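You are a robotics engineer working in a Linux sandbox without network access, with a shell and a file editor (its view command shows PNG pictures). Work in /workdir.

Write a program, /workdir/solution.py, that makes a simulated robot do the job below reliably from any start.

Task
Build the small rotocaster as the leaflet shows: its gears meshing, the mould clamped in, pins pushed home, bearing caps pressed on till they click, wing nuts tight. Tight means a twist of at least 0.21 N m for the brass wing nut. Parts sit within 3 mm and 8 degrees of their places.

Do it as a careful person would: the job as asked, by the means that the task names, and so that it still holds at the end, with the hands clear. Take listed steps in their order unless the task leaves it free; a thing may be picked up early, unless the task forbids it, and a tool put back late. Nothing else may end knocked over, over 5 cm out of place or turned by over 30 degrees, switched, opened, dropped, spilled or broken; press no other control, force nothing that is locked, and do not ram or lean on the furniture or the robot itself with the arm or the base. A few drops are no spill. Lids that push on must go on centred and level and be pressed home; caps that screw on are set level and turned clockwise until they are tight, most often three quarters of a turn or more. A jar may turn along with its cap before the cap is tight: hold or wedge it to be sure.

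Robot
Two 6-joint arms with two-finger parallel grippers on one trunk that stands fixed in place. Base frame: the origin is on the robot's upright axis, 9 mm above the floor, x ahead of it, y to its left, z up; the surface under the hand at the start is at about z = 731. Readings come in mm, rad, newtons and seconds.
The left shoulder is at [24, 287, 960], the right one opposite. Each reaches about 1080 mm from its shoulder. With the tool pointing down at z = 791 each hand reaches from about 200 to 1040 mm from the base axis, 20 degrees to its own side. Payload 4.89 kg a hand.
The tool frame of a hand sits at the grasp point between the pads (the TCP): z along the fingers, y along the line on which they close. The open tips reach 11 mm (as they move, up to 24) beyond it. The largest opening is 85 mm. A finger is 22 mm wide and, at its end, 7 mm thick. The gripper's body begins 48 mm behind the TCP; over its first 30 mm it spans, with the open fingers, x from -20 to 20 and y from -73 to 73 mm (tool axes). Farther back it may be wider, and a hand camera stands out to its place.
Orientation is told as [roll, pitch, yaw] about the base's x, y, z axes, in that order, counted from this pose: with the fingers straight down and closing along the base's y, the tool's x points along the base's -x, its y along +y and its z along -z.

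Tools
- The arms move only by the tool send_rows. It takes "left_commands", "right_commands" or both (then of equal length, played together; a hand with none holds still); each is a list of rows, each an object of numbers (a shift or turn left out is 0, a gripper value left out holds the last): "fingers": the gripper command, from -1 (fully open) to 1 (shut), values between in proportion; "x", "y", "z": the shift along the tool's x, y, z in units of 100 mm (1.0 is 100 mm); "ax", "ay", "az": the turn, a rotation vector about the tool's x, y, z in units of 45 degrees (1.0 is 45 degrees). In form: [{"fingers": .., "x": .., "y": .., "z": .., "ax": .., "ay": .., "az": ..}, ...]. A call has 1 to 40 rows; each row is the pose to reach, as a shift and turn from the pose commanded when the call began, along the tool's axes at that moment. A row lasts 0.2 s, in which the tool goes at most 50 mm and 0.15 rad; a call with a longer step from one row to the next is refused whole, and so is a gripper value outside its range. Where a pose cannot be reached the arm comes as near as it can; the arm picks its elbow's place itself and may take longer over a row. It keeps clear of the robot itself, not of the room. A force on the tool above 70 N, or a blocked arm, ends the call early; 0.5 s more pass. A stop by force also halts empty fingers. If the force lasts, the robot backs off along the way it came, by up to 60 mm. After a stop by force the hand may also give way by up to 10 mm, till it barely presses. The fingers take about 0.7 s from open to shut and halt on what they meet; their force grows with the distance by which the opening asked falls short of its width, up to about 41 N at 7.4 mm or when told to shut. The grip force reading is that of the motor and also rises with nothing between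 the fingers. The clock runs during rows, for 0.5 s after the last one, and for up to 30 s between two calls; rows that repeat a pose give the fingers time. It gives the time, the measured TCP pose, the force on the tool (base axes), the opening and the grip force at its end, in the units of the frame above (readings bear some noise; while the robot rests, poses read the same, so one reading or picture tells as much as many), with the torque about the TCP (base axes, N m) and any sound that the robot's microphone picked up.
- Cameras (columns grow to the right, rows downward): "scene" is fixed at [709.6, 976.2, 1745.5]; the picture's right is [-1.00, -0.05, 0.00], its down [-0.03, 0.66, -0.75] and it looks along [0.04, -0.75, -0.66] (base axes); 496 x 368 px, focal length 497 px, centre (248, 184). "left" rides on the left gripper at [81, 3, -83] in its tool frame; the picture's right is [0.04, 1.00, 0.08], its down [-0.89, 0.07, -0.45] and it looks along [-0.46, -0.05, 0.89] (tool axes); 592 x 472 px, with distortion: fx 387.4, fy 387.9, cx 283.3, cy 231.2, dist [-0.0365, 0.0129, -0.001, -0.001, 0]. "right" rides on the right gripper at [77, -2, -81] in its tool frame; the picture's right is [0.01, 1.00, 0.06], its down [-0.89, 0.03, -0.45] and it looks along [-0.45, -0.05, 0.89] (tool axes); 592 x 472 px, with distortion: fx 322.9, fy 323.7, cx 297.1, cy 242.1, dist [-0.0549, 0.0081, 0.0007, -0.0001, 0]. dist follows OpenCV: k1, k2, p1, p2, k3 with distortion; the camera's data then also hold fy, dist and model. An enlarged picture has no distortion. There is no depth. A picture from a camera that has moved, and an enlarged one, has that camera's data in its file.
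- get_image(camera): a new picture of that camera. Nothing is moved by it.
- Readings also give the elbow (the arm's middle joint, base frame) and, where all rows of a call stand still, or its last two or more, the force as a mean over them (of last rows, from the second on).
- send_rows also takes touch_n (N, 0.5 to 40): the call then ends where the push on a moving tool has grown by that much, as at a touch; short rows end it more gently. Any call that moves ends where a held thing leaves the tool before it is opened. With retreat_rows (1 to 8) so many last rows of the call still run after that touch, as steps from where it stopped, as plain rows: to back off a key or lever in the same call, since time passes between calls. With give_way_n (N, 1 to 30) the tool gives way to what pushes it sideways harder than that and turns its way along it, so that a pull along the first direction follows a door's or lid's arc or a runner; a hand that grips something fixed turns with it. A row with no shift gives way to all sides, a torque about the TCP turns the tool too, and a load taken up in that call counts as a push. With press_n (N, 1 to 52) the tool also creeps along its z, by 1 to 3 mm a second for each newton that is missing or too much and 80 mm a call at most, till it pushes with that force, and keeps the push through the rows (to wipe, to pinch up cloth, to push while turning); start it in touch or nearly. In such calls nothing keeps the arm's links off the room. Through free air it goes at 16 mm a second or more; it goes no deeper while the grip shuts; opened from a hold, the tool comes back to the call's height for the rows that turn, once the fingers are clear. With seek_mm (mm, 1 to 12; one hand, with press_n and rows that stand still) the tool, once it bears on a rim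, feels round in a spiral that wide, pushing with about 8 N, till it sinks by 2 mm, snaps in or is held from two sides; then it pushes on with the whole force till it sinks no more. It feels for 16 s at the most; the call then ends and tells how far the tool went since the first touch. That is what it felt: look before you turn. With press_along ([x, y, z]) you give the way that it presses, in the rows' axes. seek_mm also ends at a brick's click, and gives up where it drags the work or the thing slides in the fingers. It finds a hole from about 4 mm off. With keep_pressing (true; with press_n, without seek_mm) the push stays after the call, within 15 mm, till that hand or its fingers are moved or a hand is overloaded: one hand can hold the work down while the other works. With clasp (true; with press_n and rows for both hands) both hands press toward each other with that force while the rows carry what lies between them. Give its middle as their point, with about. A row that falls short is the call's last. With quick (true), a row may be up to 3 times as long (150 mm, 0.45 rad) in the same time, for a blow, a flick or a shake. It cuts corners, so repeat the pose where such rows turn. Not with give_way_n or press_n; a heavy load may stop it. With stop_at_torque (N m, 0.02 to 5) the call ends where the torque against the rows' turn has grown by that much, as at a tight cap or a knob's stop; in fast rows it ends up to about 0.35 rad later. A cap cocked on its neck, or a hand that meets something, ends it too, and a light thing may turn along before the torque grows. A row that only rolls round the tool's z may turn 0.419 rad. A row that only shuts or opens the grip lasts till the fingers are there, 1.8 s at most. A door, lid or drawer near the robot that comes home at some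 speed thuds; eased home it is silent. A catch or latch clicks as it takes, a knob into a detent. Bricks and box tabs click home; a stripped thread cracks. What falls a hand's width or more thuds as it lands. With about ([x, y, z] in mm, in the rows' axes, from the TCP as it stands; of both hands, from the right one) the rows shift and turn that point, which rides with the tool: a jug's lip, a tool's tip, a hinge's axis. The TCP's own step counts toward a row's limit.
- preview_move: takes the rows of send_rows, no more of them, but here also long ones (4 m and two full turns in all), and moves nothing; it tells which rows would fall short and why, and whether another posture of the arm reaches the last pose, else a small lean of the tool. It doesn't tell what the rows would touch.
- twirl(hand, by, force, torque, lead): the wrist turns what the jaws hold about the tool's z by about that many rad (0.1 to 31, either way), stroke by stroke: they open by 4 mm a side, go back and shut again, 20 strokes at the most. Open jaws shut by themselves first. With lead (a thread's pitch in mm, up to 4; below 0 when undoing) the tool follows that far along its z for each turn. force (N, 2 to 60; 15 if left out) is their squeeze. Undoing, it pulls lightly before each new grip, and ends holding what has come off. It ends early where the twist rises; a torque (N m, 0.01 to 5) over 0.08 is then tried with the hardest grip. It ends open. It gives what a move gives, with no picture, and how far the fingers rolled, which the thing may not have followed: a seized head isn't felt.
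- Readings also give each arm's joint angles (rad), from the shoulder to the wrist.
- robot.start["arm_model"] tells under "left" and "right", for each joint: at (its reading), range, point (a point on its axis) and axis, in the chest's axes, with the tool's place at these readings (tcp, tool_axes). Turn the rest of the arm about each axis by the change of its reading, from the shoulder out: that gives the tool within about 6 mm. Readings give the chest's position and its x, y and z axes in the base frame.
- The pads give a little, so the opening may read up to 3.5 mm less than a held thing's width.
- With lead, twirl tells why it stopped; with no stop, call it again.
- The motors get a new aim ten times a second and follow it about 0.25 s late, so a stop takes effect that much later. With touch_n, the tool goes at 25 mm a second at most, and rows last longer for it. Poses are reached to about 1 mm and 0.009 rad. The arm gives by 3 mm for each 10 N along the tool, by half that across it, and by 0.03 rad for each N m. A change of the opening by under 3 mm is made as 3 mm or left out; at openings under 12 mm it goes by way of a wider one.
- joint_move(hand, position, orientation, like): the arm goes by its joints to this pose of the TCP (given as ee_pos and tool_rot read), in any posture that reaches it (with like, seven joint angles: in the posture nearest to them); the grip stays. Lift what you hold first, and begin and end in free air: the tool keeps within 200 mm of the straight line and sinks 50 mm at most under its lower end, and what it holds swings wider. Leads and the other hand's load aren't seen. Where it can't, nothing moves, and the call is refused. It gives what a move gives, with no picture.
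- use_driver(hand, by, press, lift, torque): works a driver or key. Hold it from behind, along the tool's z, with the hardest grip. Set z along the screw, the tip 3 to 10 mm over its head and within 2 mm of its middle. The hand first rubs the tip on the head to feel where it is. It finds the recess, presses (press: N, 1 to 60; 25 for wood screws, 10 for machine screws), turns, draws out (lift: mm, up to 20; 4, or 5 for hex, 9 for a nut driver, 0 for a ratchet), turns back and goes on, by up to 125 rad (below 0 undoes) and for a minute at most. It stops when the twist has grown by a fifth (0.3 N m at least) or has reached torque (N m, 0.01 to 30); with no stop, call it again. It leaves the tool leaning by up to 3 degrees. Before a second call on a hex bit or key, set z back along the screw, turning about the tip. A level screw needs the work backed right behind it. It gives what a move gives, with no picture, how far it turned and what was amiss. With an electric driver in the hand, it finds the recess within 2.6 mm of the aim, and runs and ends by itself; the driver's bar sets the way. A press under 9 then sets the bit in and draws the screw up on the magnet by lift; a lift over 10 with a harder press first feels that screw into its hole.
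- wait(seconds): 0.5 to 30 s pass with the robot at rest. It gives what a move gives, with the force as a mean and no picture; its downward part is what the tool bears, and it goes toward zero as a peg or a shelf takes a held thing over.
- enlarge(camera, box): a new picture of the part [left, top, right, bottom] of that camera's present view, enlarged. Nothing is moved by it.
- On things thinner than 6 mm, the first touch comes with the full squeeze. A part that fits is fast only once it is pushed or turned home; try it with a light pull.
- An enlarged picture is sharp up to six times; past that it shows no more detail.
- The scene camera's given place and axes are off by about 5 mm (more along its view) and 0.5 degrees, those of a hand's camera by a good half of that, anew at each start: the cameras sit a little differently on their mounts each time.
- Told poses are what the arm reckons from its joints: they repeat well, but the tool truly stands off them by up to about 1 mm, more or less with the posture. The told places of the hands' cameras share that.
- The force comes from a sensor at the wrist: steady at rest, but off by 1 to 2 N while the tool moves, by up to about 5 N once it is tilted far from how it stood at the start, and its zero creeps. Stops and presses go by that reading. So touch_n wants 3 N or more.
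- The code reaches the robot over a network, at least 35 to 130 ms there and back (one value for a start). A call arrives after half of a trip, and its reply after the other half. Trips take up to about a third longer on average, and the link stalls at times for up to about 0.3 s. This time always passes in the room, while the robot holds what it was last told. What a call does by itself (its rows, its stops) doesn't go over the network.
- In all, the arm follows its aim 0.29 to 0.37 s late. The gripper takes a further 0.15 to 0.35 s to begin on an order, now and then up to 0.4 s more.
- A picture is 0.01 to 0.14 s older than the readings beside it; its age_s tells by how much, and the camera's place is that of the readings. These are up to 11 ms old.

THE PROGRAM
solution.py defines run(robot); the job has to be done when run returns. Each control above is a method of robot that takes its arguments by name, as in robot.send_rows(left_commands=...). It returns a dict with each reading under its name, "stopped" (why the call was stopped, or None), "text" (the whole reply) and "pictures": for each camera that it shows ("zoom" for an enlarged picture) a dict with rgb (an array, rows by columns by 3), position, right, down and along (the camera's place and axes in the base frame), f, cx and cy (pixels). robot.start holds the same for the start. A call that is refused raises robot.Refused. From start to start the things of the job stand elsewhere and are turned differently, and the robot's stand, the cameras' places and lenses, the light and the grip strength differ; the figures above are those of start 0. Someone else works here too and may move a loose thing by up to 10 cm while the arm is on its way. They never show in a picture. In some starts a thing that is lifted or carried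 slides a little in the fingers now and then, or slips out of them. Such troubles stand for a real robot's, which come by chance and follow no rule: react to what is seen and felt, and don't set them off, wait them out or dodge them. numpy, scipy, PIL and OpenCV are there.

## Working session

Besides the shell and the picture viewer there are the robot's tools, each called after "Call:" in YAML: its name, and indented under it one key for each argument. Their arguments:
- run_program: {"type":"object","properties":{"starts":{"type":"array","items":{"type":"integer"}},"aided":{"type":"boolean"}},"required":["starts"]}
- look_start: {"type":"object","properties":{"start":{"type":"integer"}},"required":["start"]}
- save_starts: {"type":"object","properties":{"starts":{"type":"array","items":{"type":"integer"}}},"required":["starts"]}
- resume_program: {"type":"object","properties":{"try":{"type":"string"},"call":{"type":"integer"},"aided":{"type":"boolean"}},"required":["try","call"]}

Start 0 reads:
t: 0.0
left_ee_pos: [579.2, 139.5, 996.0]
left_tool_rot: [0.0, -0.002, 0.002]
left_wrist_force: [0.0, 0.0, 0.0]
left_wrist_torque: [0.0, 0.0, 0.0]
left_width: 85.3
left_grip_force: 0.0
left_joint angles: [0.265, 0.251, 0.0, 1.669, 1.922, 1.571, 0.267]
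left_elbow: [159.9, 385.2, 1372.1]
right_ee_pos: [596.6, -461.3, 1012.6]
right_tool_rot: [0.0, 0.0, 0.0]
right_wrist_force: [0.0, 0.0, 0.0]
right_wrist_torque: [0.0, 0.0, 0.0]
right_width: 85.3
right_grip_force: 0.1
right_joint angles: [-0.328, 0.119, 0.0, 1.782, 1.901, 1.571, -0.328]
right_elbow: [110.0, -430.1, 1381.9]
chest position: [-0.0, -0.1, 959.8]
chest axes: [[1.0, 0.0, 0.0], [0.0, 1.0, 0.0], [0.0, 0.0, 1.0]]
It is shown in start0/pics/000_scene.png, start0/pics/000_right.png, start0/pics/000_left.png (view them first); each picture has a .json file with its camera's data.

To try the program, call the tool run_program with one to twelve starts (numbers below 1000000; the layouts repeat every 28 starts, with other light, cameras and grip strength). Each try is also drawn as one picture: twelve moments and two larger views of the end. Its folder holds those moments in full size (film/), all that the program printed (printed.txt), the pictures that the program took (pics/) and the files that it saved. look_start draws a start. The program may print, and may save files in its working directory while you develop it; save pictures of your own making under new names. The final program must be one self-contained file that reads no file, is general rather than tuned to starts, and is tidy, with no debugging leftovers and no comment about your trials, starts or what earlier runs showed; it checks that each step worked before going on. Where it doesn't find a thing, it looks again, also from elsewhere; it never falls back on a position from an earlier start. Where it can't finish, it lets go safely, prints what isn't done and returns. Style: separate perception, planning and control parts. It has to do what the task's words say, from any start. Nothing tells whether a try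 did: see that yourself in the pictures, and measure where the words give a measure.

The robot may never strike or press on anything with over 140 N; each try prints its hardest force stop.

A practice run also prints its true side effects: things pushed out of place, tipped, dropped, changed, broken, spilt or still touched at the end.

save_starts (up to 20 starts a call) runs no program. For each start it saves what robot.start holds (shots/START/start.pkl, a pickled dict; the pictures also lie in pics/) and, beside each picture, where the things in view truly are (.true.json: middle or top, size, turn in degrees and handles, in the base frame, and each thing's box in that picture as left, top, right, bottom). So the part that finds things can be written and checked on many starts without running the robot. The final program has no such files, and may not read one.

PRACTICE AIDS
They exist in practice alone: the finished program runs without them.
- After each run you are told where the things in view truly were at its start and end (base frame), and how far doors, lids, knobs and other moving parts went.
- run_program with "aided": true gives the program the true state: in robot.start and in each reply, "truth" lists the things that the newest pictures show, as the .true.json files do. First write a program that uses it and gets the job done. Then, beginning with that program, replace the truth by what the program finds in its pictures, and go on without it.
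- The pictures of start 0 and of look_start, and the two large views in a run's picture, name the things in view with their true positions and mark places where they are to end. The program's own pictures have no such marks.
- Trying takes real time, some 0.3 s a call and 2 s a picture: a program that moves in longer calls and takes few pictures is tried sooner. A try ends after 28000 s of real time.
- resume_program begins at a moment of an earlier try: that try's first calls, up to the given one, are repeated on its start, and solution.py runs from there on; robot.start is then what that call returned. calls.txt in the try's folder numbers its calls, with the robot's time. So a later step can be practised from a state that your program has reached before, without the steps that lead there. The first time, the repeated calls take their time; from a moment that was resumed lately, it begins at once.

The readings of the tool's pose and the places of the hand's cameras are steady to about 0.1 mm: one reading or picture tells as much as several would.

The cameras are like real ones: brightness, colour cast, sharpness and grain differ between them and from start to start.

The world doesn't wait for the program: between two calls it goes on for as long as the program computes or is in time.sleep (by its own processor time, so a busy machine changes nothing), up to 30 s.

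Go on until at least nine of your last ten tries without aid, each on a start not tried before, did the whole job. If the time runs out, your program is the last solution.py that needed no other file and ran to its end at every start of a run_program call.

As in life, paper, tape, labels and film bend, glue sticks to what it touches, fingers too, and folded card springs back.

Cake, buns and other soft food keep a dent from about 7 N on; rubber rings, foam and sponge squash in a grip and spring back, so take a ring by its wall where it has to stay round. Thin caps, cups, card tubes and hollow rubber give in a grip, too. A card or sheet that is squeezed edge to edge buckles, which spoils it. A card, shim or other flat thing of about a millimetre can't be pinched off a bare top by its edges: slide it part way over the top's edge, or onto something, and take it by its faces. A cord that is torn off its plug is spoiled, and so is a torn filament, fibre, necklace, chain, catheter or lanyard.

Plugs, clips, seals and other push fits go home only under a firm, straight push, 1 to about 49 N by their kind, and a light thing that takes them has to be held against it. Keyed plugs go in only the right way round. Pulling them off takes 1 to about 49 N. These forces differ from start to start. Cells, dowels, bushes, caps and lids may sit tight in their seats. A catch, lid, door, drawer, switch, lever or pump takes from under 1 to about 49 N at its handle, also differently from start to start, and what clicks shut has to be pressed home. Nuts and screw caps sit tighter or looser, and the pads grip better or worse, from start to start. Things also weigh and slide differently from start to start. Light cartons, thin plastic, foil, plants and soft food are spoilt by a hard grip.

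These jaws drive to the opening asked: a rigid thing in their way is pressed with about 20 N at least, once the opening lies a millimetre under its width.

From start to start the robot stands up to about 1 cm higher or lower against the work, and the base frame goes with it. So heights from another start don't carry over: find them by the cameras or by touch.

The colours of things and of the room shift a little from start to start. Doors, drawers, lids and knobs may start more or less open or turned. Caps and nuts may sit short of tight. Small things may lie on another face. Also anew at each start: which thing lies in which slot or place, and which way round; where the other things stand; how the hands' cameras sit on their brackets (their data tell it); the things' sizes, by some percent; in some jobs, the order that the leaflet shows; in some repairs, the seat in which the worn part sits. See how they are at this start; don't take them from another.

```bash
cd /workdir && ls -laR . | head -60 && cat start0/pics/*.json && nproc && free -g && python3 -c "import cv2, scipy, numpy; print(cv2.__version__, scipy.__version__, numpy.__version__)"; pip list 2>/dev/null
```

```text
.:
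total 16
drwxr-xr-x  4 agent agent 4096 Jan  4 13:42 .
drwxr-xr-x 22 root  root  4096 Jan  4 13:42 ..
drwxr-xr-x  2 agent agent 4096 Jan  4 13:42 pics
drwxr-xr-x  3 agent agent 4096 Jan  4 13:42 start0

./pics:
total 8
drwxr-xr-x 2 agent agent 4096 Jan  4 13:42 .
drwxr-xr-x 4 agent agent 4096 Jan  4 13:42 ..

./start0:
total 12
drwxr-xr-x 3 agent agent 4096 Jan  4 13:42 .
drwxr-xr-x 4 agent agent 4096 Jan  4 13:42 ..
drwxr-xr-x 2 agent agent 4096 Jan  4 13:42 pics

./start0/pics:
total 1052
drwxr-xr-x 2 agent agent   4096 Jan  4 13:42 .
drwxr-xr-x 3 agent agent   4096 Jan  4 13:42 ..
-rw-r--r-- 1 agent agent    271 Jan  1  1970 000_left.json
-rw-r--r-- 1 agent agent 325948 Jan  1  1970 000_left.png
-rw-r--r-- 1 agent agent    278 Jan  1  1970 000_right.json
-rw-r--r-- 1 agent agent 413058 Jan  1  1970 000_right.png
-rw-r--r-- 1 agent agent    196 Jan  1  1970 000_scene.json
-rw-r--r-- 1 agent agent 314206 Jan  1  1970 000_scene.png
{"position": [499.0, 142.4, 1078.1], "right": [-0.0442, 0.9958, -0.08], "down": [0.8883, 0.0758, 0.453], "along": [0.4572, -0.051, -0.8879], "f": 387.4, "cx": 283.3, "cy": 231.2, "fy": 387.9, "dist": [-0.0365, 0.0129, -0.001, -0.001, 0], "model": "radial", "age_s": 0.04}{"position": [520.2, -462.8, 1093.6], "right": [-0.0107, 0.9983, -0.0573], "down": [0.8936, 0.0352, 0.4474], "along": [0.4487, -0.0465, -0.8925], "f": 322.9, "cx": 297.1, "cy": 242.1, "fy": 323.7, "dist": [-0.0549, 0.0081, 0.0007, -0.0001, 0], "model": "radial", "age_s": 0.044}{"position": [709.6, 976.2, 1745.5], "right": [-0.9988, -0.0489, 0.0], "down": [-0.0322, 0.6574, -0.7529], "along": [0.0368, -0.752, -0.6582], "f": 496.8, "cx": 248.0, "cy": 184.0, "age_s": 0.088}2
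               total        used        free      shared  buff/cache   available
Mem:               3           0           3           0           0           3
Swap:              0           0           0
4.12.0 1.16.1 2.3.5
```

View /workdir/start0/pics/000_scene.png

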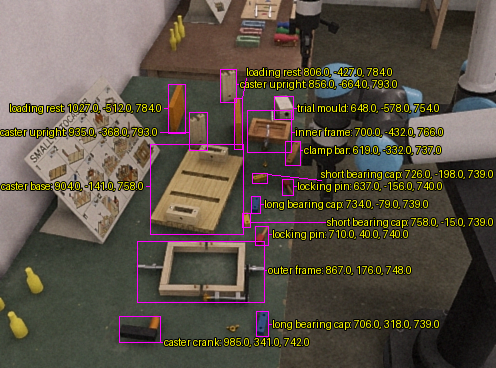

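View /workdir/start0/pics/000_right.png

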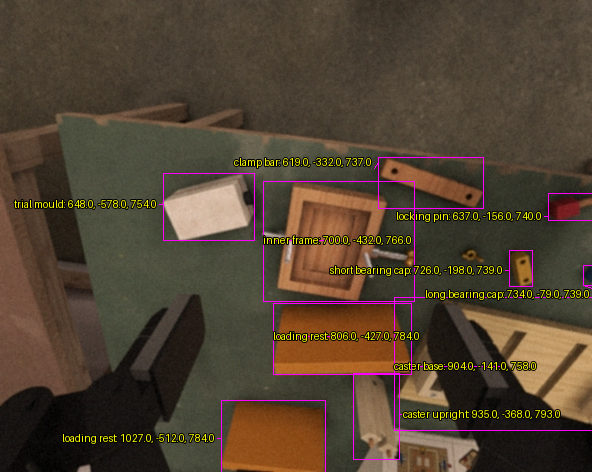

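View /workdir/start0/pics/000_left.png

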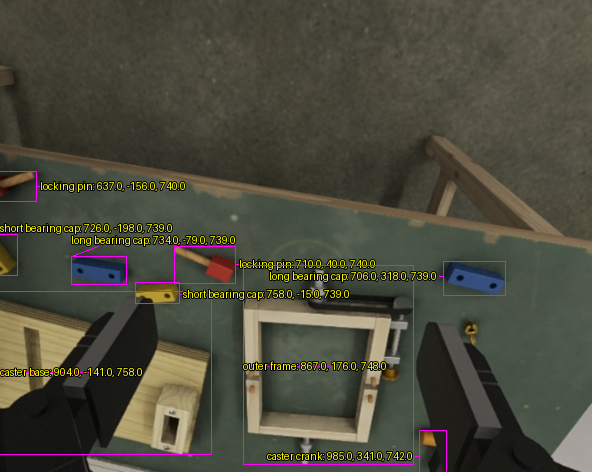

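Call:
save_starts:
  starts: [0,1,2,3,4,5,6,7,8,9,10,11,12,13]

```text
shots/0: start.pkl, pics/000_scene.true.json, pics/000_right.true.json, pics/000_left.true.json
shots/1: start.pkl, pics/000_scene.true.json, pics/000_right.true.json, pics/000_left.true.json
shots/2: start.pkl, pics/000_scene.true.json, pics/000_right.true.json, pics/000_left.true.json
shots/3: start.pkl, pics/000_scene.true.json, pics/000_right.true.json, pics/000_left.true.json
shots/4: start.pkl, pics/000_scene.true.json, pics/000_right.true.json, pics/000_left.true.json
shots/5: start.pkl, pics/000_scene.true.json, pics/000_right.true.json, pics/000_left.true.json
shots/6: start.pkl, pics/000_scene.true.json, pics/000_right.true.json, pics/000_left.true.json
shots/7: start.pkl, pics/000_scene.true.json, pics/000_right.true.json, pics/000_left.true.json
shots/8: start.pkl, pics/000_scene.true.json, pics/000_right.true.json, pics/000_left.true.json
shots/9: start.pkl, pics/000_scene.true.json, pics/000_right.true.json, pics/000_left.true.json
shots/10: start.pkl, pics/000_scene.true.json, pics/000_right.true.json, pics/000_left.true.json
shots/11: start.pkl, pics/000_scene.true.json, pics/000_right.true.json, pics/000_left.true.json
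shots/12: start.pkl, pics/000_scene.true.json, pics/000_right.true.json, pics/000_left.true.json
shots/13: start.pkl, pics/000_scene.true.json, pics/000_right.true.json, pics/000_left.true.json
```

Call:
look_start:
  start: 1

```text
t: 0.0
left_ee_pos: [523.9, 198.8, 1023.7]
left_tool_rot: [0.0, 0.0, 0.0]
left_wrist_force: [0.0, 0.0, 0.0]
left_wrist_torque: [0.0, 0.0, 0.0]
left_width: 85.3
left_grip_force: 0.1
left_joint angles: [0.18, 0.052, 0.0, 1.826, 1.878, 1.569, 0.18]
left_elbow: [81.0, 409.0, 1384.0]
right_ee_pos: [522.3, -202.8, 1073.4]
right_tool_rot: [0.0, 0.0, 0.0]
right_wrist_force: [0.0, 0.0, 0.0]
right_wrist_torque: [0.0, 0.0, 0.0]
right_width: 85.3
right_grip_force: 0.1
right_joint angles: [0.175, 0.017, 0.0, 1.731, 1.749, 1.571, 0.175]
right_elbow: [66.1, -412.0, 1385.1]
chest position: [0.1, 0.1, 959.8]
chest axes: [[1.0, -0.0003, 0.0], [0.0003, 1.0, 0.0], [0.0, 0.0, 1.0]]
pictures: runs/002_start1/pics/000_scene.png, runs/002_start1/pics/000_right.png, runs/002_start1/pics/000_left.png
```

```bash
cd /workdir && cat shots/0/pics/000_scene.true.json; echo; echo; cat shots/1/pics/000_scene.true.json; echo; python3 -c "
import pickle
d=pickle.load(open('shots/0/start.pkl','rb'))
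for k,v in d.items():
    if k=='pictures':
        for c,p in v.items(): print(c,{a:(b if a!='rgb' else b.shape) for a,b in p.items()})
    else: print(k,v)
"; python3 --version; python3 -c "import torch"; python3 -c "import numba"; python3 -c "import matplotlib";  python3 -c "import sklearn"; which gcc g++ cc
```

```text
{"time_s": 0.0, "things": [{"name": "caster base", "centre": [904.0, -141.0, 758.0], "size": [331.0, 185.0, 53.0], "yaw": -102.0, "tilt": 0, "foot_top_z": [731.0, 784.0], "box": [150, 144, 243, 234]}, {"name": "caster upright", "centre": [856.0, -664.0, 793.0], "size": [18.0, 55.0, 123.0], "yaw": -59.0, "tilt": 0, "foot_top_z": [731.0, 854.0], "box": [220, 69, 236, 102]}, {"name": "locking pin", "centre": [710.0, 40.0, 740.0], "size": [18.0, 18.0, 64.0], "yaw": -112.0, "tilt": 90, "foot_top_z": [731.0, 749.0], "box": [255, 226, 268, 245]}, {"name": "loading rest", "centre": [806.0, -427.0, 784.0], "size": [18.0, 152.0, 106.0], "yaw": 5.0, "tilt": 0, "foot_top_z": [731.0, 837.0], "box": [234, 98, 242, 149]}, {"name": "caster upright", "centre": [935.0, -368.0, 793.0], "size": [18.0, 55.0, 123.0], "yaw": 138.0, "tilt": 0, "foot_top_z": [731.0, 854.0], "box": [189, 112, 207, 150]}, {"name": "locking pin", "centre": [637.0, -156.0, 740.0], "size": [18.0, 18.0, 64.0], "yaw": -70.0, "tilt": 90, "foot_top_z": [731.0, 749.0], "box": [282, 179, 293, 195]}, {"name": "loading rest", "centre": [1027.0, -512.0, 784.0], "size": [18.0, 152.0, 106.0], "yaw": -4.0, "tilt": 0, "foot_top_z": [731.0, 837.0], "box": [168, 84, 185, 133]}, {"name": "outer frame", "centre": [867.0, 176.0, 748.0], "size": [323.0, 179.0, 33.0], "yaw": 1.0, "tilt": 0, "foot_top_z": [731.0, 764.0], "box": [137, 241, 264, 302]}, {"name": "inner frame", "centre": [700.0, -432.0, 766.0], "size": [136.0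, 185.0, 70.0], "yaw": -9.0, "tilt": 0, "foot_top_z": [731.0, 801.0], "box": [247, 110, 291, 152]}, {"name": "trial mould", "centre": [648.0, -578.0, 754.0], "size": [92.0, 49.0, 45.0], "yaw": 105.0, "tilt": 0, "foot_top_z": [731.0, 776.0], "box": [274, 96, 293, 119]}, {"name": "clamp bar", "centre": [619.0, -332.0, 737.0], "size": [19.0, 117.0, 12.0], "yaw": 163.0, "tilt": 0, "foot_top_z": [731.0, 743.0], "box": [285, 141, 300, 165]}, {"name": "caster crank", "centre": [985.0, 341.0, 742.0], "size": [21.0, 82.0, 55.0], "yaw": -7.0, "tilt": 90, "foot_top_z": [731.0, 753.0], "box": [119, 316, 160, 342]}, {"name": "long bearing cap", "centre": [706.0, 318.0, 739.0], "size": [18.0, 55.0, 16.0], "yaw": -10.0, "tilt": 0, "foot_top_z": [731.0, 747.0], "box": [256, 311, 268, 336]}, {"name": "long bearing cap", "centre": [734.0, -79.0, 739.0], "size": [18.0, 55.0, 16.0], "yaw": -6.0, "tilt": 0, "foot_top_z": [731.0, 747.0], "box": [251, 196, 260, 213]}, {"name": "short bearing cap", "centre": [758.0, -15.0, 739.0], "size": [43.0, 16.0, 16.0], "yaw": 102.0, "tilt": 0, "foot_top_z": [731.0, 747.0], "box": [242, 213, 250, 227]}, {"name": "short bearing cap", "centre": [726.0, -198.0, 739.0], "size": [43.0, 16.0, 16.0], "yaw": -154.0, "tilt": 0, "foot_top_z": [731.0, 747.0], "box": [252, 173, 267, 183]}]}

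{"time_s": 0.0, "things": [{"name": "caster base", "centre": [860.0, 6.0, 762.0], "size": [320.0, 179.0, 51.0], "yaw": -109.0, "tilt": 0, "foot_top_z": [737.0, 787.0], "box": [202, 126, 293, 206]}, {"name": "caster upright", "centre": [991.0, -94.0, 796.0], "size": [17.0, 53.0, 118.0], "yaw": -34.0, "tilt": 0, "foot_top_z": [737.0, 855.0], "box": [214, 113, 229, 144]}, {"name": "locking pin", "centre": [681.0, 153.0, 745.0], "size": [17.0, 17.0, 62.0], "yaw": 68.0, "tilt": 90, "foot_top_z": [737.0, 754.0], "box": [288, 197, 301, 213]}, {"name": "loading rest", "centre": [799.0, -383.0, 788.0], "size": [17.0, 147.0, 102.0], "yaw": -3.0, "tilt": 0, "foot_top_z": [737.0, 839.0], "box": [279, 72, 293, 113]}, {"name": "caster upright", "centre": [982.0, -260.0, 796.0], "size": [17.0, 53.0, 118.0], "yaw": -74.0, "tilt": 0, "foot_top_z": [737.0, 855.0], "box": [229, 89, 243, 115]}, {"name": "locking pin", "centre": [807.0, -254.0, 745.0], "size": [17.0, 17.0, 62.0], "yaw": 20.0, "tilt": 90, "foot_top_z": [737.0, 754.0], "box": [270, 117, 286, 123]}, {"name": "loading rest", "centre": [922.0, -383.0, 788.0], "size": [17.0, 147.0, 102.0], "yaw": 18.0, "tilt": 0, "foot_top_z": [737.0, 839.0], "box": [254, 68, 261, 109]}, {"name": "outer frame", "centre": [800.0, 302.0, 753.0], "size": [312.0, 173.0, 32.0], "yaw": 4.0, "tilt": 0, "foot_top_z": [737.0, 769.0], "box": [195, 207, 300, 272]}, {"name": "inner frame", "centre": [682.0, -244.0, 770.0], "size": [132.0, 179.0, 67.0], "yaw": -19.0, "tilt": 0, "foot_top_z": [737.0, 804.0], "box": [289, 106, 332, 141]}, {"name": "trial mould", "centre": [735.0, -511.0, 758.0], "size": [88.0, 47.0, 43.0], "yaw": 18.0, "tilt": 0, "foot_top_z": [737.0, 780.0], "box": [295, 77, 316, 92]}, {"name": "clamp bar", "centre": [689.0, -65.0, 742.0], "size":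 [19.0, 113.0, 11.0], "yaw": 178.0, "tilt": 0, "foot_top_z": [737.0, 748.0], "box": [295, 146, 306, 171]}, {"name": "caster crank", "centre": [833.0, 445.0, 747.0], "size": [21.0, 79.0, 53.0], "yaw": 38.0, "tilt": 90, "foot_top_z": [737.0, 757.0], "box": [202, 274, 236, 296]}, {"name": "long bearing cap", "centre": [723.0, 79.0, 744.0], "size": [17.0, 53.0, 15.0], "yaw": -18.0, "tilt": 0, "foot_top_z": [737.0, 752.0], "box": [278, 179, 290, 194]}, {"name": "long bearing cap", "centre": [641.0, 165.0, 744.0], "size": [17.0, 53.0, 15.0], "yaw": 145.0, "tilt": 0, "foot_top_z": [737.0, 752.0], "box": [298, 205, 314, 219]}, {"name": "short bearing cap", "centre": [997.0, 435.0, 744.0], "size": [41.0, 15.0, 15.0], "yaw": 166.0, "tilt": 0, "foot_top_z": [737.0, 752.0], "box": [157, 258, 173, 271]}, {"name": "short bearing cap", "centre": [641.0, -47.0, 744.0], "size": [41.0, 15.0, 15.0], "yaw": 101.0, "tilt": 0, "foot_top_z": [737.0, 752.0], "box": [311, 158, 316, 169]}]}
stopped None
text t: 0.0
left_ee_pos: [579.2, 139.5, 996.0]
left_tool_rot: [0.0, -0.002, 0.002]
left_wrist_force: [0.0, 0.0, 0.0]
left_wrist_torque: [0.0, 0.0, 0.0]
left_width: 85.3
left_grip_force: 0.0
left_joint angles: [0.265, 0.251, 0.0, 1.669, 1.922, 1.571, 0.267]
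left_elbow: [159.9, 385.2, 1372.1]
right_ee_pos: [596.6, -461.3, 1012.6]
right_tool_rot: [0.0, 0.0, 0.0]
right_wrist_force: [0.0, 0.0, 0.0]
right_wrist_torque: [0.0, 0.0, 0.0]
right_width: 85.3
right_grip_force: 0.1
right_joint angles: [-0.328, 0.119, 0.0, 1.782, 1.901, 1.571, -0.328]
right_elbow: [110.0, -430.1, 1381.9]
chest position: [-0.0, -0.1, 959.8]
chest axes: [[1.0, 0.0, 0.0], [0.0, 1.0, 0.0], [0.0, 0.0, 1.0]]
t 0.0
left_ee_pos [579.2, 139.5, 996.0]
left_tool_rot [0.0, -0.002, 0.002]
left_wrist_force [0.0, 0.0, 0.0]
left_wrist_torque [0.0, 0.0, 0.0]
left_width 85.3
left_grip_force 0.0
left_joint angles [0.265, 0.251, 0.0, 1.669, 1.922, 1.571, 0.267]
left_elbow [159.9, 385.2, 1372.1]
right_ee_pos [596.6, -461.3, 1012.6]
right_tool_rot [0.0, 0.0, 0.0]
right_wrist_force [0.0, 0.0, 0.0]
right_wrist_torque [0.0, 0.0, 0.0]
right_width 85.3
right_grip_force 0.1
right_joint angles [-0.328, 0.119, 0.0, 1.782, 1.901, 1.571, -0.328]
right_elbow [110.0, -430.1, 1381.9]
chest position [-0.0, -0.1, 959.8]
chest axes [[1.0, 0.0, 0.0], [0.0, 1.0, 0.0], [0.0, 0.0, 1.0]]
scene {'position': array([ 709.6,  976.2, 1745.5]), 'right': array([-0.9988, -0.0489,  0.    ]), 'down': array([-0.0322,  0.6574, -0.7529]), 'along': array([ 0.0368, -0.752 , -0.6582]), 'f': 496.8, 'cx': 248.0, 'cy': 184.0, 'age_s': 0.088, 'rgb': (368, 496, 3)}
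right {'position': array([ 520.2, -462.8, 1093.6]), 'right': array([-0.0107,  0.9983, -0.0573]), 'down': array([0.8936, 0.0352, 0.4474]), 'along': array([ 0.4487, -0.0465, -0.8925]), 'f': 322.9, 'cx': 297.1, 'cy': 242.1, 'fy': 323.7, 'dist': array([-0.0549,  0.0081,  0.0007, -0.0001,  0.    ]), 'model': 'radial', 'age_s': 0.044, 'rgb': (472, 592, 3)}
left {'position': array([ 499. ,  142.4, 1078.1]), 'right': array([-0.0442,  0.9958, -0.08  ]), 'down': array([0.8883, 0.0758, 0.453 ]), 'along': array([ 0.4572, -0.051 , -0.8879]), 'f': 387.4, 'cx': 283.3, 'cy': 231.2, 'fy': 387.9, 'dist': array([-0.0365,  0.0129, -0.001 , -0.001 ,  0.    ]), 'model': 'radial', 'age_s': 0.04, 'rgb': (472, 592, 3)}
arm_model {'left': {'at': [0.26599, 0.25133, 0.0, 1.66801, 1.92091, 1.57045, 0.26756], 'range': [[-2.96706, 2.96706], [-1.65806, 1.95477], [0.0, 0.0], [0.03491, 2.86234], [-1.15192, 4.76475], [-2.96706, 2.96706], [-3.05433, 3.05433]], 'point': [[60.0, 420.0, 0.0], [23.7, 286.8, 0.0], [23.7, 286.8, 0.0], [160.2, 385.5, 411.6], [515.6, 288.6, 277.7], [482.3, 166.1, 277.7], [578.9, 139.7, 177.9]], 'axis': [[0.0, 0.0, -1.0], [0.2628, 0.9648, 0.0], [0.0, 0.0, 0.0], [0.2628, 0.9648, 0.0], [-0.2628, -0.9648, 0.0], [0.9648, -0.2628, 0.0015], [-0.0014, 0.0008, 1.0]], 'slides': [False, False, False, False, False, False, False], 'tcp': [579.1, 139.6, 35.8], 'tool_axes': [[-1.0, -0.0016, -0.0014], [-0.0016, 1.0, -0.0008], [0.0014, -0.0008, -1.0]]}, 'right': {'at': [-0.3283, 0.11921, 0.0, 1.78216, 1.90119, 1.5708, -0.3283], 'range': [[-2.96706, 2.96706], [-1.65806, 1.95477], [0.0, 0.0], [0.03491, 2.86234], [-1.15192, 4.76475], [-2.96706, 2.96706], [-3.05433, 3.05433]], 'point': [[60.0, -420.0, 0.0], [104.5, -289.4, 0.0], [104.5, -289.4, 0.0], [110.1, -429.7, 422.0], [461.0, -549.2, 294.7], [502.0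, -429.0, 294.7], [596.6, -461.3, 194.7]], 'axis': [[0.0, 0.0, 1.0], [0.3225, 0.9466, 0.0], [0.0, 0.0, 0.0], [0.3225, 0.9466, 0.0], [-0.3225, -0.9466, 0.0], [-0.9466, 0.3225, 0.0001], [-0.0001, 0.0, -1.0]], 'slides': [False, False, False, False, False, False, False], 'tcp': [596.6, -461.3, 52.7], 'tool_axes': [[-1.0, 0.0001, 0.0001], [0.0001, 1.0, 0.0], [-0.0001, 0.0, -1.0]]}}
Python 3.13.15Traceback (most recent call last):
  File "<string>", line 1, in <module>
    import torch
ModuleNotFoundError: No module named 'torch'
Traceback (most recent call last):
  File "<string>", line 1, in <module>
    import numba
ModuleNotFoundError: No module named 'numba'
Traceback (most recent call last):
  File "<string>", line 1, in <module>
    import matplotlib
ModuleNotFoundError: No module named 'matplotlib'
Traceback (most recent call last):
  File "<string>", line 1, in <module>
    import sklearn
ModuleNotFoundError: No module named 'sklearn'
which: no gcc in (/usr/local/sbin:/usr/local/bin:/usr/sbin:/usr/bin:/sbin:/bin)
which: no g++ in (/usr/local/sbin:/usr/local/bin:/usr/sbin:/usr/bin:/sbin:/bin)
which: no cc in (/usr/local/sbin:/usr/local/bin:/usr/sbin:/usr/bin:/sbin:/bin)
```

View /workdir/runs/002_start1/pics/000_scene.png

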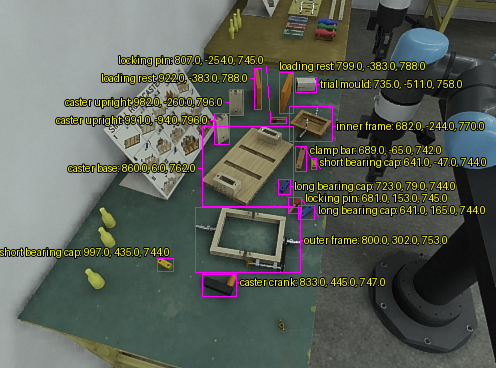

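Call:
save_starts:
  starts: [14,15,16,17,18,19,20,21,22,23,24,25,26,27,28,29,30,31]

```text
shots/14: start.pkl, pics/000_scene.true.json, pics/000_right.true.json, pics/000_left.true.json
shots/15: start.pkl, pics/000_scene.true.json, pics/000_right.true.json, pics/000_left.true.json
shots/16: start.pkl, pics/000_scene.true.json, pics/000_right.true.json, pics/000_left.true.json
shots/17: start.pkl, pics/000_scene.true.json, pics/000_right.true.json, pics/000_left.true.json
shots/18: start.pkl, pics/000_scene.true.json, pics/000_right.true.json, pics/000_left.true.json
shots/19: start.pkl, pics/000_scene.true.json, pics/000_right.true.json, pics/000_left.true.json
shots/20: start.pkl, pics/000_scene.true.json, pics/000_right.true.json, pics/000_left.true.json
shots/21: start.pkl, pics/000_scene.true.json, pics/000_right.true.json, pics/000_left.true.json
shots/22: start.pkl, pics/000_scene.true.json, pics/000_right.true.json, pics/000_left.true.json
shots/23: start.pkl, pics/000_scene.true.json, pics/000_right.true.json, pics/000_left.true.json
shots/24: start.pkl, pics/000_scene.true.json, pics/000_right.true.json, pics/000_left.true.json
shots/25: start.pkl, pics/000_scene.true.json, pics/000_right.true.json, pics/000_left.true.json
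shots/26: start.pkl, pics/000_scene.true.json, pics/000_right.true.json, pics/000_left.true.json
shots/27: start.pkl, pics/000_scene.true.json, pics/000_right.true.json, pics/000_left.true.json
shots/28: start.pkl, pics/000_scene.true.json, pics/000_right.true.json, pics/000_left.true.json
shots/29: start.pkl, pics/000_scene.true.json, pics/000_right.true.json, pics/000_left.true.json
shots/30: start.pkl, pics/000_scene.true.json, pics/000_right.true.json, pics/000_left.true.json
shots/31: start.pkl, pics/000_scene.true.json, pics/000_right.true.json, pics/000_left.true.json
```

```bash
cd /workdir && mkdir -p tmp && python3 -c "
import json,glob,numpy as np,pickle
from PIL import Image
ims=[]
for s in range(32):
    d=pickle.load(open(f'shots/{s}/start.pkl','rb'))
    ims.append(d['pictures']['scene']['rgb'])
    th={}
    for c in ['scene','left','right']:
        for t in json.load(open(f'shots/{s}/pics/000_{c}.true.json'))['things']:
            th[(t['name'],tuple(t['centre']))]=t
    print(s,len(th),d['pictures']['scene']['position'],d['pictures']['scene']['rgb'].shape,d['pictures']['left']['f'],d['pictures']['right']['f'])
    print('   ',' | '.join(f\"{t['name'].split()[-2][:2]}{t['name'].split()[-1][:3]} {int(t['centre'][0])},{int(t['centre'][1])} y{int(t['yaw'])} t{t['tilt']}\" for k,t in sorted(th.items())))
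    print('   ',[(t['size'],t['foot_top_z']) for k,t in th.items() if t['name']=='caster base'])
for k in range(2):
    M=np.vstack([np.hstack(ims[k*16+r*4:k*16+r*4+4]) for r in range(4)])
    Image.fromarray(M).save(f'tmp/m{k}.png')
"
```

```text
0 16 [ 709.6  976.2 1745.5] (368, 496, 3) 387.4 322.9
    cabas 904,-141 y-102 t0 | cacra 985,341 y-7 t90 | caupr 856,-664 y-59 t0 | caupr 935,-368 y138 t0 | clbar 619,-332 y163 t0 | infra 700,-432 y-9 t0 | lores 806,-427 y5 t0 | lores 1027,-512 y-4 t0 | lopin 637,-156 y-70 t90 | lopin 710,40 y-112 t90 | becap 706,318 y-10 t0 | becap 734,-79 y-6 t0 | oufra 867,176 y1 t0 | becap 726,-198 y-154 t0 | becap 758,-15 y102 t0 | trmou 648,-578 y105 t0
    [([331.0, 185.0, 53.0], [731.0, 784.0])]
1 16 [ 677.4  771.9 1570.9] (368, 496, 3) 384.6 373.8
    cabas 860,6 y-109 t0 | cacra 833,445 y38 t90 | caupr 982,-260 y-74 t0 | caupr 991,-94 y-34 t0 | clbar 689,-65 y178 t0 | infra 682,-244 y-19 t0 | lores 799,-383 y-3 t0 | lores 922,-383 y18 t0 | lopin 681,153 y68 t90 | lopin 807,-254 y20 t90 | becap 641,165 y145 t0 | becap 723,79 y-18 t0 | oufra 800,302 y4 t0 | becap 641,-47 y101 t0 | becap 997,435 y166 t0 | trmou 735,-511 y18 t0
    [([320.0, 179.0, 51.0], [737.0, 787.0])]
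2 16 [  412.7 -1093.5  1634.6] (368, 496, 3) 398.0 389.3
    cabas 883,76 y-80 t0 | cacra 725,483 y69 t90 | caupr 682,-454 y-111 t0 | caupr 882,-155 y162 t0 | clbar 674,-99 y-5 t0 | infra 722,-300 y13 t0 | lores 877,-316 y14 t0 | lores 1029,-312 y2 t0 | lopin 679,197 y-90 t90 | lopin 741,130 y-73 t90 | becap 647,291 y-20 t0 | becap 738,-43 y-120 t0 | oufra 859,353 y7 t0 | becap 763,33 y103 t0 | becap 831,512 y162 t0 | trmou 760,-461 y-66 t0
    [([332.0, 186.0, 53.0], [735.0, 788.0])]
3 16 [  255.  -1309.4  2028.7] (368, 496, 3) 341.7 333.9
    cabas 893,-45 y-97 t0 | cacra 935,398 y66 t90 | caupr 843,-525 y-171 t0 | caupr 1062,-408 y126 t0 | clbar 691,-168 y-1 t0 | infra 782,-334 y-11 t0 | lores 893,-437 y0 t0 | lores 945,-319 y-3 t0 | lopin 673,85 y-105 t90 | lopin 683,2 y-104 t90 | becap 723,-72 y-70 t0 | becap 739,-15 y88 t0 | oufra 871,263 y-5 t0 | becap 758,58 y-150 t0 | becap 951,487 y-138 t0 | trmou 735,-480 y-179 t0
    [([327.0, 183.0, 52.0], [749.0, 801.0])]
4 16 [ 508.7  656.  1414.3] (368, 496, 3) 339.1 376.6
    cabas 881,-182 y-106 t0 | cacra 781,307 y45 t90 | caupr 639,-475 y170 t0 | caupr 676,-394 y70 t0 | clbar 635,-305 y-21 t0 | infra 645,-652 y175 t0 | lores 775,-518 y12 t0 | lores 901,-541 y4 t0 | lopin 643,13 y-101 t90 | lopin 696,-14 y70 t90 | becap 688,-179 y10 t0 | becap 699,-93 y100 t0 | oufra 831,154 y-4 t0 | becap 654,301 y126 t0 | becap 923,-435 y1 t0 | trmou 1085,-447 y32 t0
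    [([332.0, 185.0, 53.0], [738.0, 791.0])]
5 16 [ 623.5 -921.4 1490. ] (368, 496, 3) 366.4 385.9
    cabas 873,-34 y-92 t0 | cacra 832,408 y71 t90 | caupr 926,-463 y12 t0 | caupr 951,-257 y-165 t0 | clbar 741,23 y-12 t0 | infra 700,-340 y164 t0 | lores 848,-373 y-9 t0 | lores 898,-307 y14 t0 | lopin 641,154 y-86 t90 | lopin 644,-5 y-82 t90 | becap 659,-111 y167 t0 | becap 690,376 y122 t0 | oufra 844,240 y7 t0 | becap 834,-252 y-116 t0 | becap 999,1 y-100 t0 | trmou 758,-543 y-67 t0
    [([322.0, 180.0, 51.0], [749.0, 800.0])]
6 16 [ 622.3 -852.5 1494.6] (368, 496, 3) 349.5 348.6
    cabas 871,27 y-92 t0 | cacra 914,486 y61 t90 | caupr 890,-200 y12 t0 | caupr 1003,-195 y-97 t0 | clbar 640,-118 y51 t0 | infra 705,-276 y-75 t0 | lores 860,-310 y4 t0 | lores 1021,-357 y18 t0 | lopin 695,161 y95 t90 | lopin 714,478 y83 t90 | becap 621,40 y38 t0 | becap 629,167 y-7 t0 | oufra 742,319 y2 t0 | becap 611,451 y-81 t0 | becap 694,-39 y21 t0 | trmou 750,-425 y122 t0
    [([352.0, 197.0, 56.0], [736.0, 792.0])]
7 16 [ 466.5  587.1 1669.7] (368, 496, 3) 375.1 363.3
    cabas 896,-66 y94 t0 | cacra 839,377 y67 t90 | caupr 626,-239 y-114 t0 | caupr 961,-270 y124 t0 | clbar 665,-145 y-44 t0 | infra 703,-357 y11 t0 | lores 851,-372 y13 t0 | lores 973,-387 y21 t0 | lopin 748,63 y-101 t90 | lopin 757,-196 y-100 t90 | becap 648,18 y-10 t0 | becap 658,275 y-4 t0 | oufra 840,240 y10 t0 | becap 709,-30 y-101 t0 | becap 711,-227 y73 t0 | trmou 647,-578 y102 t0
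    [([340.0, 190.0, 54.0], [737.0, 791.0])]
8 16 [ 452.5 -894.  1424.5] (368, 496, 3) 326.2 329.2
    cabas 882,-81 y-93 t0 | cacra 992,395 y15 t90 | caupr 885,-306 y30 t0 | caupr 1081,-391 y-145 t0 | clbar 651,-191 y0 t0 | infra 680,-350 y116 t0 | lores 798,-391 y-13 t0 | lores 866,-432 y-16 t0 | lopin 660,85 y-64 t90 | lopin 734,-8 y-8 t90 | becap 647,-28 y158 t0 | becap 705,61 y10 t0 | oufra 825,227 y-4 t0 | becap 699,-139 y-8 t0 | becap 912,-450 y-12 t0 | trmou 651,-542 y142 t0
    [([340.0, 190.0, 54.0], [747.0, 801.0])]
9 16 [ 590.2 -602.2 1639.7] (368, 496, 3) 397.0 358.3
    cabas 913,190 y-91 t0 | cacra 788,620 y98 t90 | caupr 764,-18 y98 t0 | caupr 1003,-140 y162 t0 | clbar 661,115 y-13 t0 | infra 694,-180 y138 t0 | lores 835,-172 y-17 t0 | lores 890,-237 y-4 t0 | lopin 663,-9 y-80 t90 | lopin 1004,-46 y-123 t90 | becap 683,305 y5 t0 | becap 739,227 y16 t0 | oufra 782,471 y1 t0 | becap 711,654 y138 t0 | becap 778,305 y108 t0 | trmou 782,-403 y179 t0
    [([339.0, 189.0, 54.0], [740.0, 794.0])]
10 16 [ 184.7 -714.7 2056. ] (368, 496, 3) 386.5 317.5
    cabas 894,28 y-83 t0 | cacra 679,465 y58 t90 | caupr 675,-436 y127 t0 | caupr 971,-258 y179 t0 | clbar 641,-112 y14 t0 | infra 750,-312 y-3 t0 | lores 863,-385 y10 t0 | lores 904,-311 y37 t0 | lopin 646,28 y-89 t90 | lopin 708,-153 y145 t90 | becap 704,77 y78 t0 | becap 733,-31 y23 t0 | oufra 746,286 y11 t0 | becap 609,56 y-125 t0 | becap 626,397 y-97 t0 | trmou 899,-568 y23 t0
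    [([326.0, 182.0, 52.0], [731.0, 783.0])]
11 16 [ 217.2 -620.5 1401.1] (368, 496, 3) 342.6 377.2
    cabas 899,139 y-91 t0 | cacra 816,569 y99 t90 | caupr 737,-73 y-133 t0 | caupr 857,-101 y6 t0 | clbar 655,-5 y-44 t0 | infra 704,-250 y28 t0 | lores 850,-224 y-7 t0 | lores 987,-234 y6 t0 | lopin 613,248 y77 t90 | lopin 614,88 y-113 t90 | becap 680,96 y-12 t0 | becap 750,70 y-57 t0 | oufra 770,409 y6 t0 | becap 754,208 y-175 t0 | becap 984,-110 y-24 t0 | trmou 835,-396 y-167 t0
    [([329.0, 184.0, 52.0], [743.0, 795.0])]
12 16 [ 492.9  582.4 1691.6] (368, 496, 3) 355.6 350.0
    cabas 901,-45 y-102 t0 | cacra 760,426 y23 t90 | caupr 915,-302 y-37 t0 | caupr 1026,-399 y73 t0 | clbar 619,-148 y-6 t0 | infra 653,-389 y2 t0 | lores 771,-399 y12 t0 | lores 831,-402 y-1 t0 | lopin 636,-36 y-95 t90 | lopin 755,60 y133 t90 | becap 687,82 y-179 t0 | becap 703,-49 y129 t0 | oufra 807,261 y-3 t0 | becap 696,-109 y68 t0 | becap 886,452 y-110 t0 | trmou 678,-566 y175 t0
    [([352.0, 197.0, 56.0], [746.0, 802.0])]
13 16 [ 561.1  116.7 1938.1] (368, 496, 3) 402.1 385.4
    cabas 869,-34 y-95 t0 | cacra 840,426 y19 t90 | caupr 918,-264 y154 t0 | caupr 979,-493 y10 t0 | clbar 628,-113 y-57 t0 | infra 632,-339 y-11 t0 | lores 749,-443 y-16 t0 | lores 843,-421 y11 t0 | lopin 648,123 y-87 t90 | lopin 705,120 y20 t90 | becap 666,41 y21 t0 | becap 722,-137 y-107 t0 | oufra 794,283 y-7 t0 | becap 732,-75 y143 t0 | becap 739,0 y95 t0 | trmou 1092,-329 y10 t0
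    [([317.0, 177.0, 50.0], [749.0, 799.0])]
14 16 [ 207.7 -790.6 1421.5] (368, 496, 3) 383.6 325.2
    cabas 890,-37 y-73 t0 | cacra 791,405 y43 t90 | caupr 729,-116 y-136 t0 | caupr 922,-261 y-92 t0 | clbar 650,-170 y24 t0 | infra 762,-372 y-82 t0 | lores 901,-437 y-4 t0 | lores 987,-392 y-5 t0 | lopin 648,87 y-103 t90 | lopin 709,33 y-106 t90 | becap 659,-38 y-164 t0 | becap 742,-45 y102 t0 | oufra 762,253 y-166 t0 | becap 762,-262 y5 t0 | becap 843,484 y3 t0 | trmou 829,-573 y-179 t0
    [([355.0, 198.0, 56.0], [737.0, 793.0])]
15 16 [ 343.5  878.5 1442.5] (368, 496, 3) 397.0 352.1
    cabas 838,26 y-86 t0 | cacra 931,507 y44 t90 | caupr 893,-174 y-91 t0 | caupr 941,-305 y-17 t0 | clbar 608,-59 y-11 t0 | infra 669,-311 y-18 t0 | lores 816,-318 y-1 t0 | lores 870,-303 y9 t0 | lopin 616,165 y-116 t90 | lopin 629,53 y-96 t90 | becap 669,-53 y-16 t0 | becap 675,37 y10 t0 | oufra 792,316 y1 t0 | becap 659,163 y45 t0 | becap 694,-102 y33 t0 | trmou 734,-461 y-69 t0
    [([350.0, 196.0, 56.0], [742.0, 798.0])]
16 16 [ 405.3  693.  1419.5] (368, 496, 3) 369.3 331.7
    cabas 960,-136 y94 t0 | cacra 804,360 y68 t90 | caupr 785,-179 y3 t0 | caupr 816,-429 y166 t0 | clbar 713,-179 y28 t0 | infra 723,-371 y-2 t0 | lores 888,-391 y-15 t0 | lores 955,-433 y20 t0 | lopin 655,-11 y-95 t90 | lopin 695,-18 y-98 t90 | becap 747,-84 y-135 t0 | becap 771,11 y94 t0 | oufra 857,207 y-11 t0 | becap 641,-114 y104 t0 | becap 661,-191 y-82 t0 | trmou 907,-587 y96 t0
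    [([316.0, 177.0, 50.0], [748.0, 798.0])]
17 16 [ 473.8  617.2 1751.1] (368, 496, 3) 337.6 351.0
    cabas 934,93 y94 t0 | cacra 887,558 y97 t90 | caupr 787,0 y-143 t0 | caupr 877,-117 y-75 t0 | clbar 704,-27 y164 t0 | infra 770,-227 y14 t0 | lores 890,-281 y-14 t0 | lores 981,-325 y9 t0 | lopin 674,86 y-87 t90 | lopin 679,208 y-95 t90 | becap 733,114 y20 t0 | becap 956,-180 y6 t0 | oufra 821,403 y-6 t0 | becap 788,129 y-125 t0 | becap 788,639 y171 t0 | trmou 783,-406 y-99 t0
    [([353.0, 197.0, 56.0], [732.0, 789.0])]
18 16 [  351.7 -1084.5  1863.3] (368, 496, 3) 348.7 316.9
    cabas 905,-64 y-88 t0 | cacra 826,405 y5 t90 | caupr 670,-584 y161 t0 | caupr 743,-145 y134 t0 | clbar 663,-170 y6 t0 | infra 721,-367 y137 t0 | lores 851,-513 y-8 t0 | lores 982,-329 y12 t0 | lopin 638,37 y-100 t90 | lopin 745,-212 y-91 t90 | becap 676,-49 y0 t0 | becap 726,-43 y-153 t0 | oufra 816,219 y12 t0 | becap 644,-66 y91 t0 | becap 688,61 y-79 t0 | trmou 785,-665 y5 t0
    [([320.0, 179.0, 51.0], [742.0, 793.0])]
19 16 [ 566.6  807.2 1695.8] (368, 496, 3) 303.7 357.0
    cabas 925,161 y-87 t0 | cacra 989,594 y16 t90 | caupr 833,-302 y-29 t0 | caupr 986,-106 y158 t0 | clbar 715,90 y64 t0 | infra 679,-118 y-2 t0 | lores 810,-167 y1 t0 | lores 979,-230 y-23 t0 | lopin 738,706 y156 t90 | lopin 747,265 y19 t90 | becap 669,171 y16 t0 | becap 673,316 y-175 t0 | oufra 833,453 y3 t0 | becap 645,401 y-78 t0 | becap 757,202 y94 t0 | trmou 1092,-189 y63 t0
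    [([340.0, 190.0, 54.0], [747.0, 802.0])]
20 16 [ 404.1 -889.1 2018.3] (368, 496, 3) 331.7 375.5
    cabas 943,-76 y84 t0 | cacra 810,412 y60 t90 | caupr 768,-593 y-143 t0 | caupr 783,-290 y-15 t0 | clbar 694,-159 y3 t0 | infra 772,-441 y106 t0 | lores 901,-476 y-2 t0 | lores 957,-432 y6 t0 | lopin 681,-43 y-48 t90 | lopin 681,87 y-116 t90 | becap 662,462 y-25 t0 | becap 740,-77 y-11 t0 | oufra 839,233 y3 t0 | becap 643,-130 y97 t0 | becap 739,360 y-3 t0 | trmou 1042,-391 y-30 t0
    [([355.0, 199.0, 56.0], [737.0, 794.0])]
21 16 [ 661.1 1068.8 1737.3] (368, 496, 3) 367.6 395.9
    cabas 891,-146 y-97 t0 | cacra 910,339 y49 t90 | caupr 691,-279 y154 t0 | caupr 745,-200 y-73 t0 | clbar 631,-177 y11 t0 | infra 637,-426 y-104 t0 | lores 787,-427 y-4 t0 | lores 888,-411 y-2 t0 | lopin 638,-4 y-94 t90 | lopin 687,21 y-80 t90 | becap 625,87 y-21 t0 | becap 738,-24 y135 t0 | oufra 806,226 y-13 t0 | becap 698,101 y-32 t0 | becap 733,-121 y55 t0 | trmou 1010,-503 y-77 t0
    [([328.0, 183.0, 52.0], [748.0, 800.0])]
22 16 [ 113.7  508.  2056.6] (368, 496, 3) 361.6 314.8
    cabas 836,-17 y-96 t0 | cacra 921,419 y46 t90 | caupr 713,-250 y147 t0 | caupr 984,-480 y-70 t0 | clbar 635,-205 y16 t0 | infra 703,-411 y-5 t0 | lores 826,-434 y13 t0 | lores 966,-314 y25 t0 | lopin 618,80 y-78 t90 | lopin 989,-130 y-79 t90 | becap 687,-119 y-95 t0 | becap 739,532 y80 t0 | oufra 762,257 y10 t0 | becap 620,-52 y66 t0 | becap 672,-40 y-112 t0 | trmou 778,-567 y-123 t0
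    [([319.0, 178.0, 51.0], [738.0, 789.0])]
23 16 [ 556.7  844.6 1763. ] (368, 496, 3) 339.9 316.8
    cabas 925,243 y-95 t0 | cacra 973,749 y-12 t90 | caupr 840,-285 y123 t0 | caupr 1048,-20 y-46 t0 | clbar 696,114 y115 t0 | infra 715,-18 y-6 t0 | lores 854,-149 y9 t0 | lores 927,-128 y13 t0 | lopin 649,256 y108 t90 | lopin 754,414 y-134 t90 | becap 632,411 y-164 t0 | becap 754,266 y6 t0 | oufra 837,561 y-1 t0 | becap 677,390 y76 t0 | becap 724,773 y43 t0 | trmou 754,-150 y30 t0
    [([339.0, 190.0, 54.0], [740.0, 794.0])]
24 16 [ 421.5  983.1 1440.1] (368, 496, 3) 322.1 363.3
    cabas 883,171 y-88 t0 | cacra 953,650 y40 t90 | caupr 793,-315 y-84 t0 | caupr 1002,-69 y47 t0 | clbar 657,51 y17 t0 | infra 709,-120 y138 t0 | lores 843,-164 y-24 t0 | lores 927,-177 y-13 t0 | lopin 641,313 y-87 t90 | lopin 688,247 y-90 t90 | becap 733,283 y-179 t0 | becap 860,-48 y91 t0 | oufra 825,484 y2 t0 | becap 681,650 y-130 t0 | becap 727,215 y94 t0 | trmou 674,-323 y95 t0
    [([354.0, 198.0, 56.0], [730.0, 786.0])]
25 16 [ 533.9 -932.6 1655.4] (368, 496, 3) 340.1 368.2
    cabas 850,-196 y-114 t0 | cacra 946,194 y57 t90 | caupr 674,-367 y-4 t0 | caupr 864,-454 y24 t0 | clbar 636,-296 y6 t0 | infra 616,-519 y3 t0 | lores 728,-514 y-15 t0 | lores 926,-545 y11 t0 | lopin 577,-253 y-133 t90 | lopin 607,-143 y-84 t90 | becap 656,-46 y150 t0 | becap 790,243 y27 t0 | oufra 834,94 y-10 t0 | becap 700,-115 y-179 t0 | becap 703,243 y-100 t0 | trmou 622,-762 y-13 t0
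    [([319.0, 178.0, 51.0], [731.0, 782.0])]
26 16 [  494.7 -1185.   1723.8] (368, 496, 3) 363.3 338.1
    cabas 871,-93 y-88 t0 | cacra 763,369 y0 t90 | caupr 754,-563 y125 t0 | caupr 1050,-510 y-117 t0 | clbar 671,-206 y-37 t0 | infra 688,-378 y7 t0 | lores 801,-391 y12 t0 | lores 883,-512 y3 t0 | lopin 630,71 y-85 t90 | lopin 710,-9 y-36 t90 | becap 626,-60 y12 t0 | becap 914,-363 y-124 t0 | oufra 803,229 y-5 t0 | becap 694,102 y92 t0 | becap 709,-75 y137 t0 | trmou 656,-587 y-155 t0
    [([358.0, 200.0, 57.0], [737.0, 794.0])]
27 16 [ 562.1 -522.6 1703.1] (368, 496, 3) 321.7 393.3
    cabas 873,93 y-80 t0 | cacra 816,541 y35 t90 | caupr 987,-147 y70 t0 | caupr 1045,-229 y-31 t0 | clbar 642,-16 y-151 t0 | infra 695,-202 y16 t0 | lores 815,-285 y6 t0 | lores 895,-298 y-8 t0 | lopin 632,325 y159 t90 | lopin 675,137 y-85 t90 | becap 721,235 y3 t0 | becap 895,-177 y91 t0 | oufra 844,390 y12 t0 | becap 622,235 y-82 t0 | becap 751,-91 y-72 t0 | trmou 729,-387 y62 t0
    [([336.0, 188.0, 53.0], [732.0, 785.0])]
28 16 [ 644.2  597.9 1642.6] (368, 496, 3) 342.7 392.2
    cabas 904,-141 y-102 t0 | cacra 985,341 y-7 t90 | caupr 856,-664 y-59 t0 | caupr 935,-368 y138 t0 | clbar 619,-332 y163 t0 | infra 700,-432 y-9 t0 | lores 806,-427 y5 t0 | lores 1027,-512 y-4 t0 | lopin 637,-156 y-70 t90 | lopin 710,40 y-112 t90 | becap 706,318 y-10 t0 | becap 734,-79 y-6 t0 | oufra 867,176 y1 t0 | becap 726,-198 y-154 t0 | becap 758,-15 y102 t0 | trmou 648,-578 y105 t0
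    [([331.0, 185.0, 53.0], [731.0, 784.0])]
29 16 [ 212.3 -980.9 1720.2] (368, 496, 3) 318.6 353.2
    cabas 860,6 y-109 t0 | cacra 833,445 y38 t90 | caupr 982,-260 y-74 t0 | caupr 991,-94 y-34 t0 | clbar 689,-65 y178 t0 | infra 682,-244 y-19 t0 | lores 799,-383 y-3 t0 | lores 922,-383 y18 t0 | lopin 681,153 y68 t90 | lopin 807,-254 y20 t90 | becap 641,165 y145 t0 | becap 723,79 y-18 t0 | oufra 800,302 y4 t0 | becap 641,-47 y101 t0 | becap 997,435 y166 t0 | trmou 735,-511 y18 t0
    [([320.0, 179.0, 51.0], [737.0, 787.0])]
30 16 [ 519.8  594.6 1698.5] (368, 496, 3) 349.3 336.3
    cabas 883,76 y-80 t0 | cacra 725,483 y69 t90 | caupr 682,-454 y-111 t0 | caupr 882,-155 y162 t0 | clbar 675,-99 y-5 t0 | infra 722,-300 y13 t0 | lores 877,-316 y14 t0 | lores 1029,-312 y2 t0 | lopin 679,197 y-90 t90 | lopin 741,130 y-73 t90 | becap 647,291 y-20 t0 | becap 738,-43 y-120 t0 | oufra 859,353 y7 t0 | becap 763,33 y103 t0 | becap 831,512 y162 t0 | trmou 760,-461 y-66 t0
    [([332.0, 186.0, 53.0], [735.0, 788.0])]
31 16 [ 614.4 -864.2 1490.1] (368, 496, 3) 307.6 355.2
    cabas 893,-45 y-97 t0 | cacra 935,398 y66 t90 | caupr 843,-525 y-171 t0 | caupr 1062,-408 y126 t0 | clbar 691,-168 y-1 t0 | infra 782,-334 y-11 t0 | lores 893,-437 y0 t0 | lores 945,-319 y-3 t0 | lopin 673,85 y-105 t90 | lopin 683,2 y-104 t90 | becap 723,-72 y-70 t0 | becap 739,-15 y88 t0 | oufra 871,263 y-5 t0 | becap 758,58 y-150 t0 | becap 951,487 y-138 t0 | trmou 734,-480 y-179 t0
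    [([327.0, 183.0, 52.0], [749.0, 801.0])]
```

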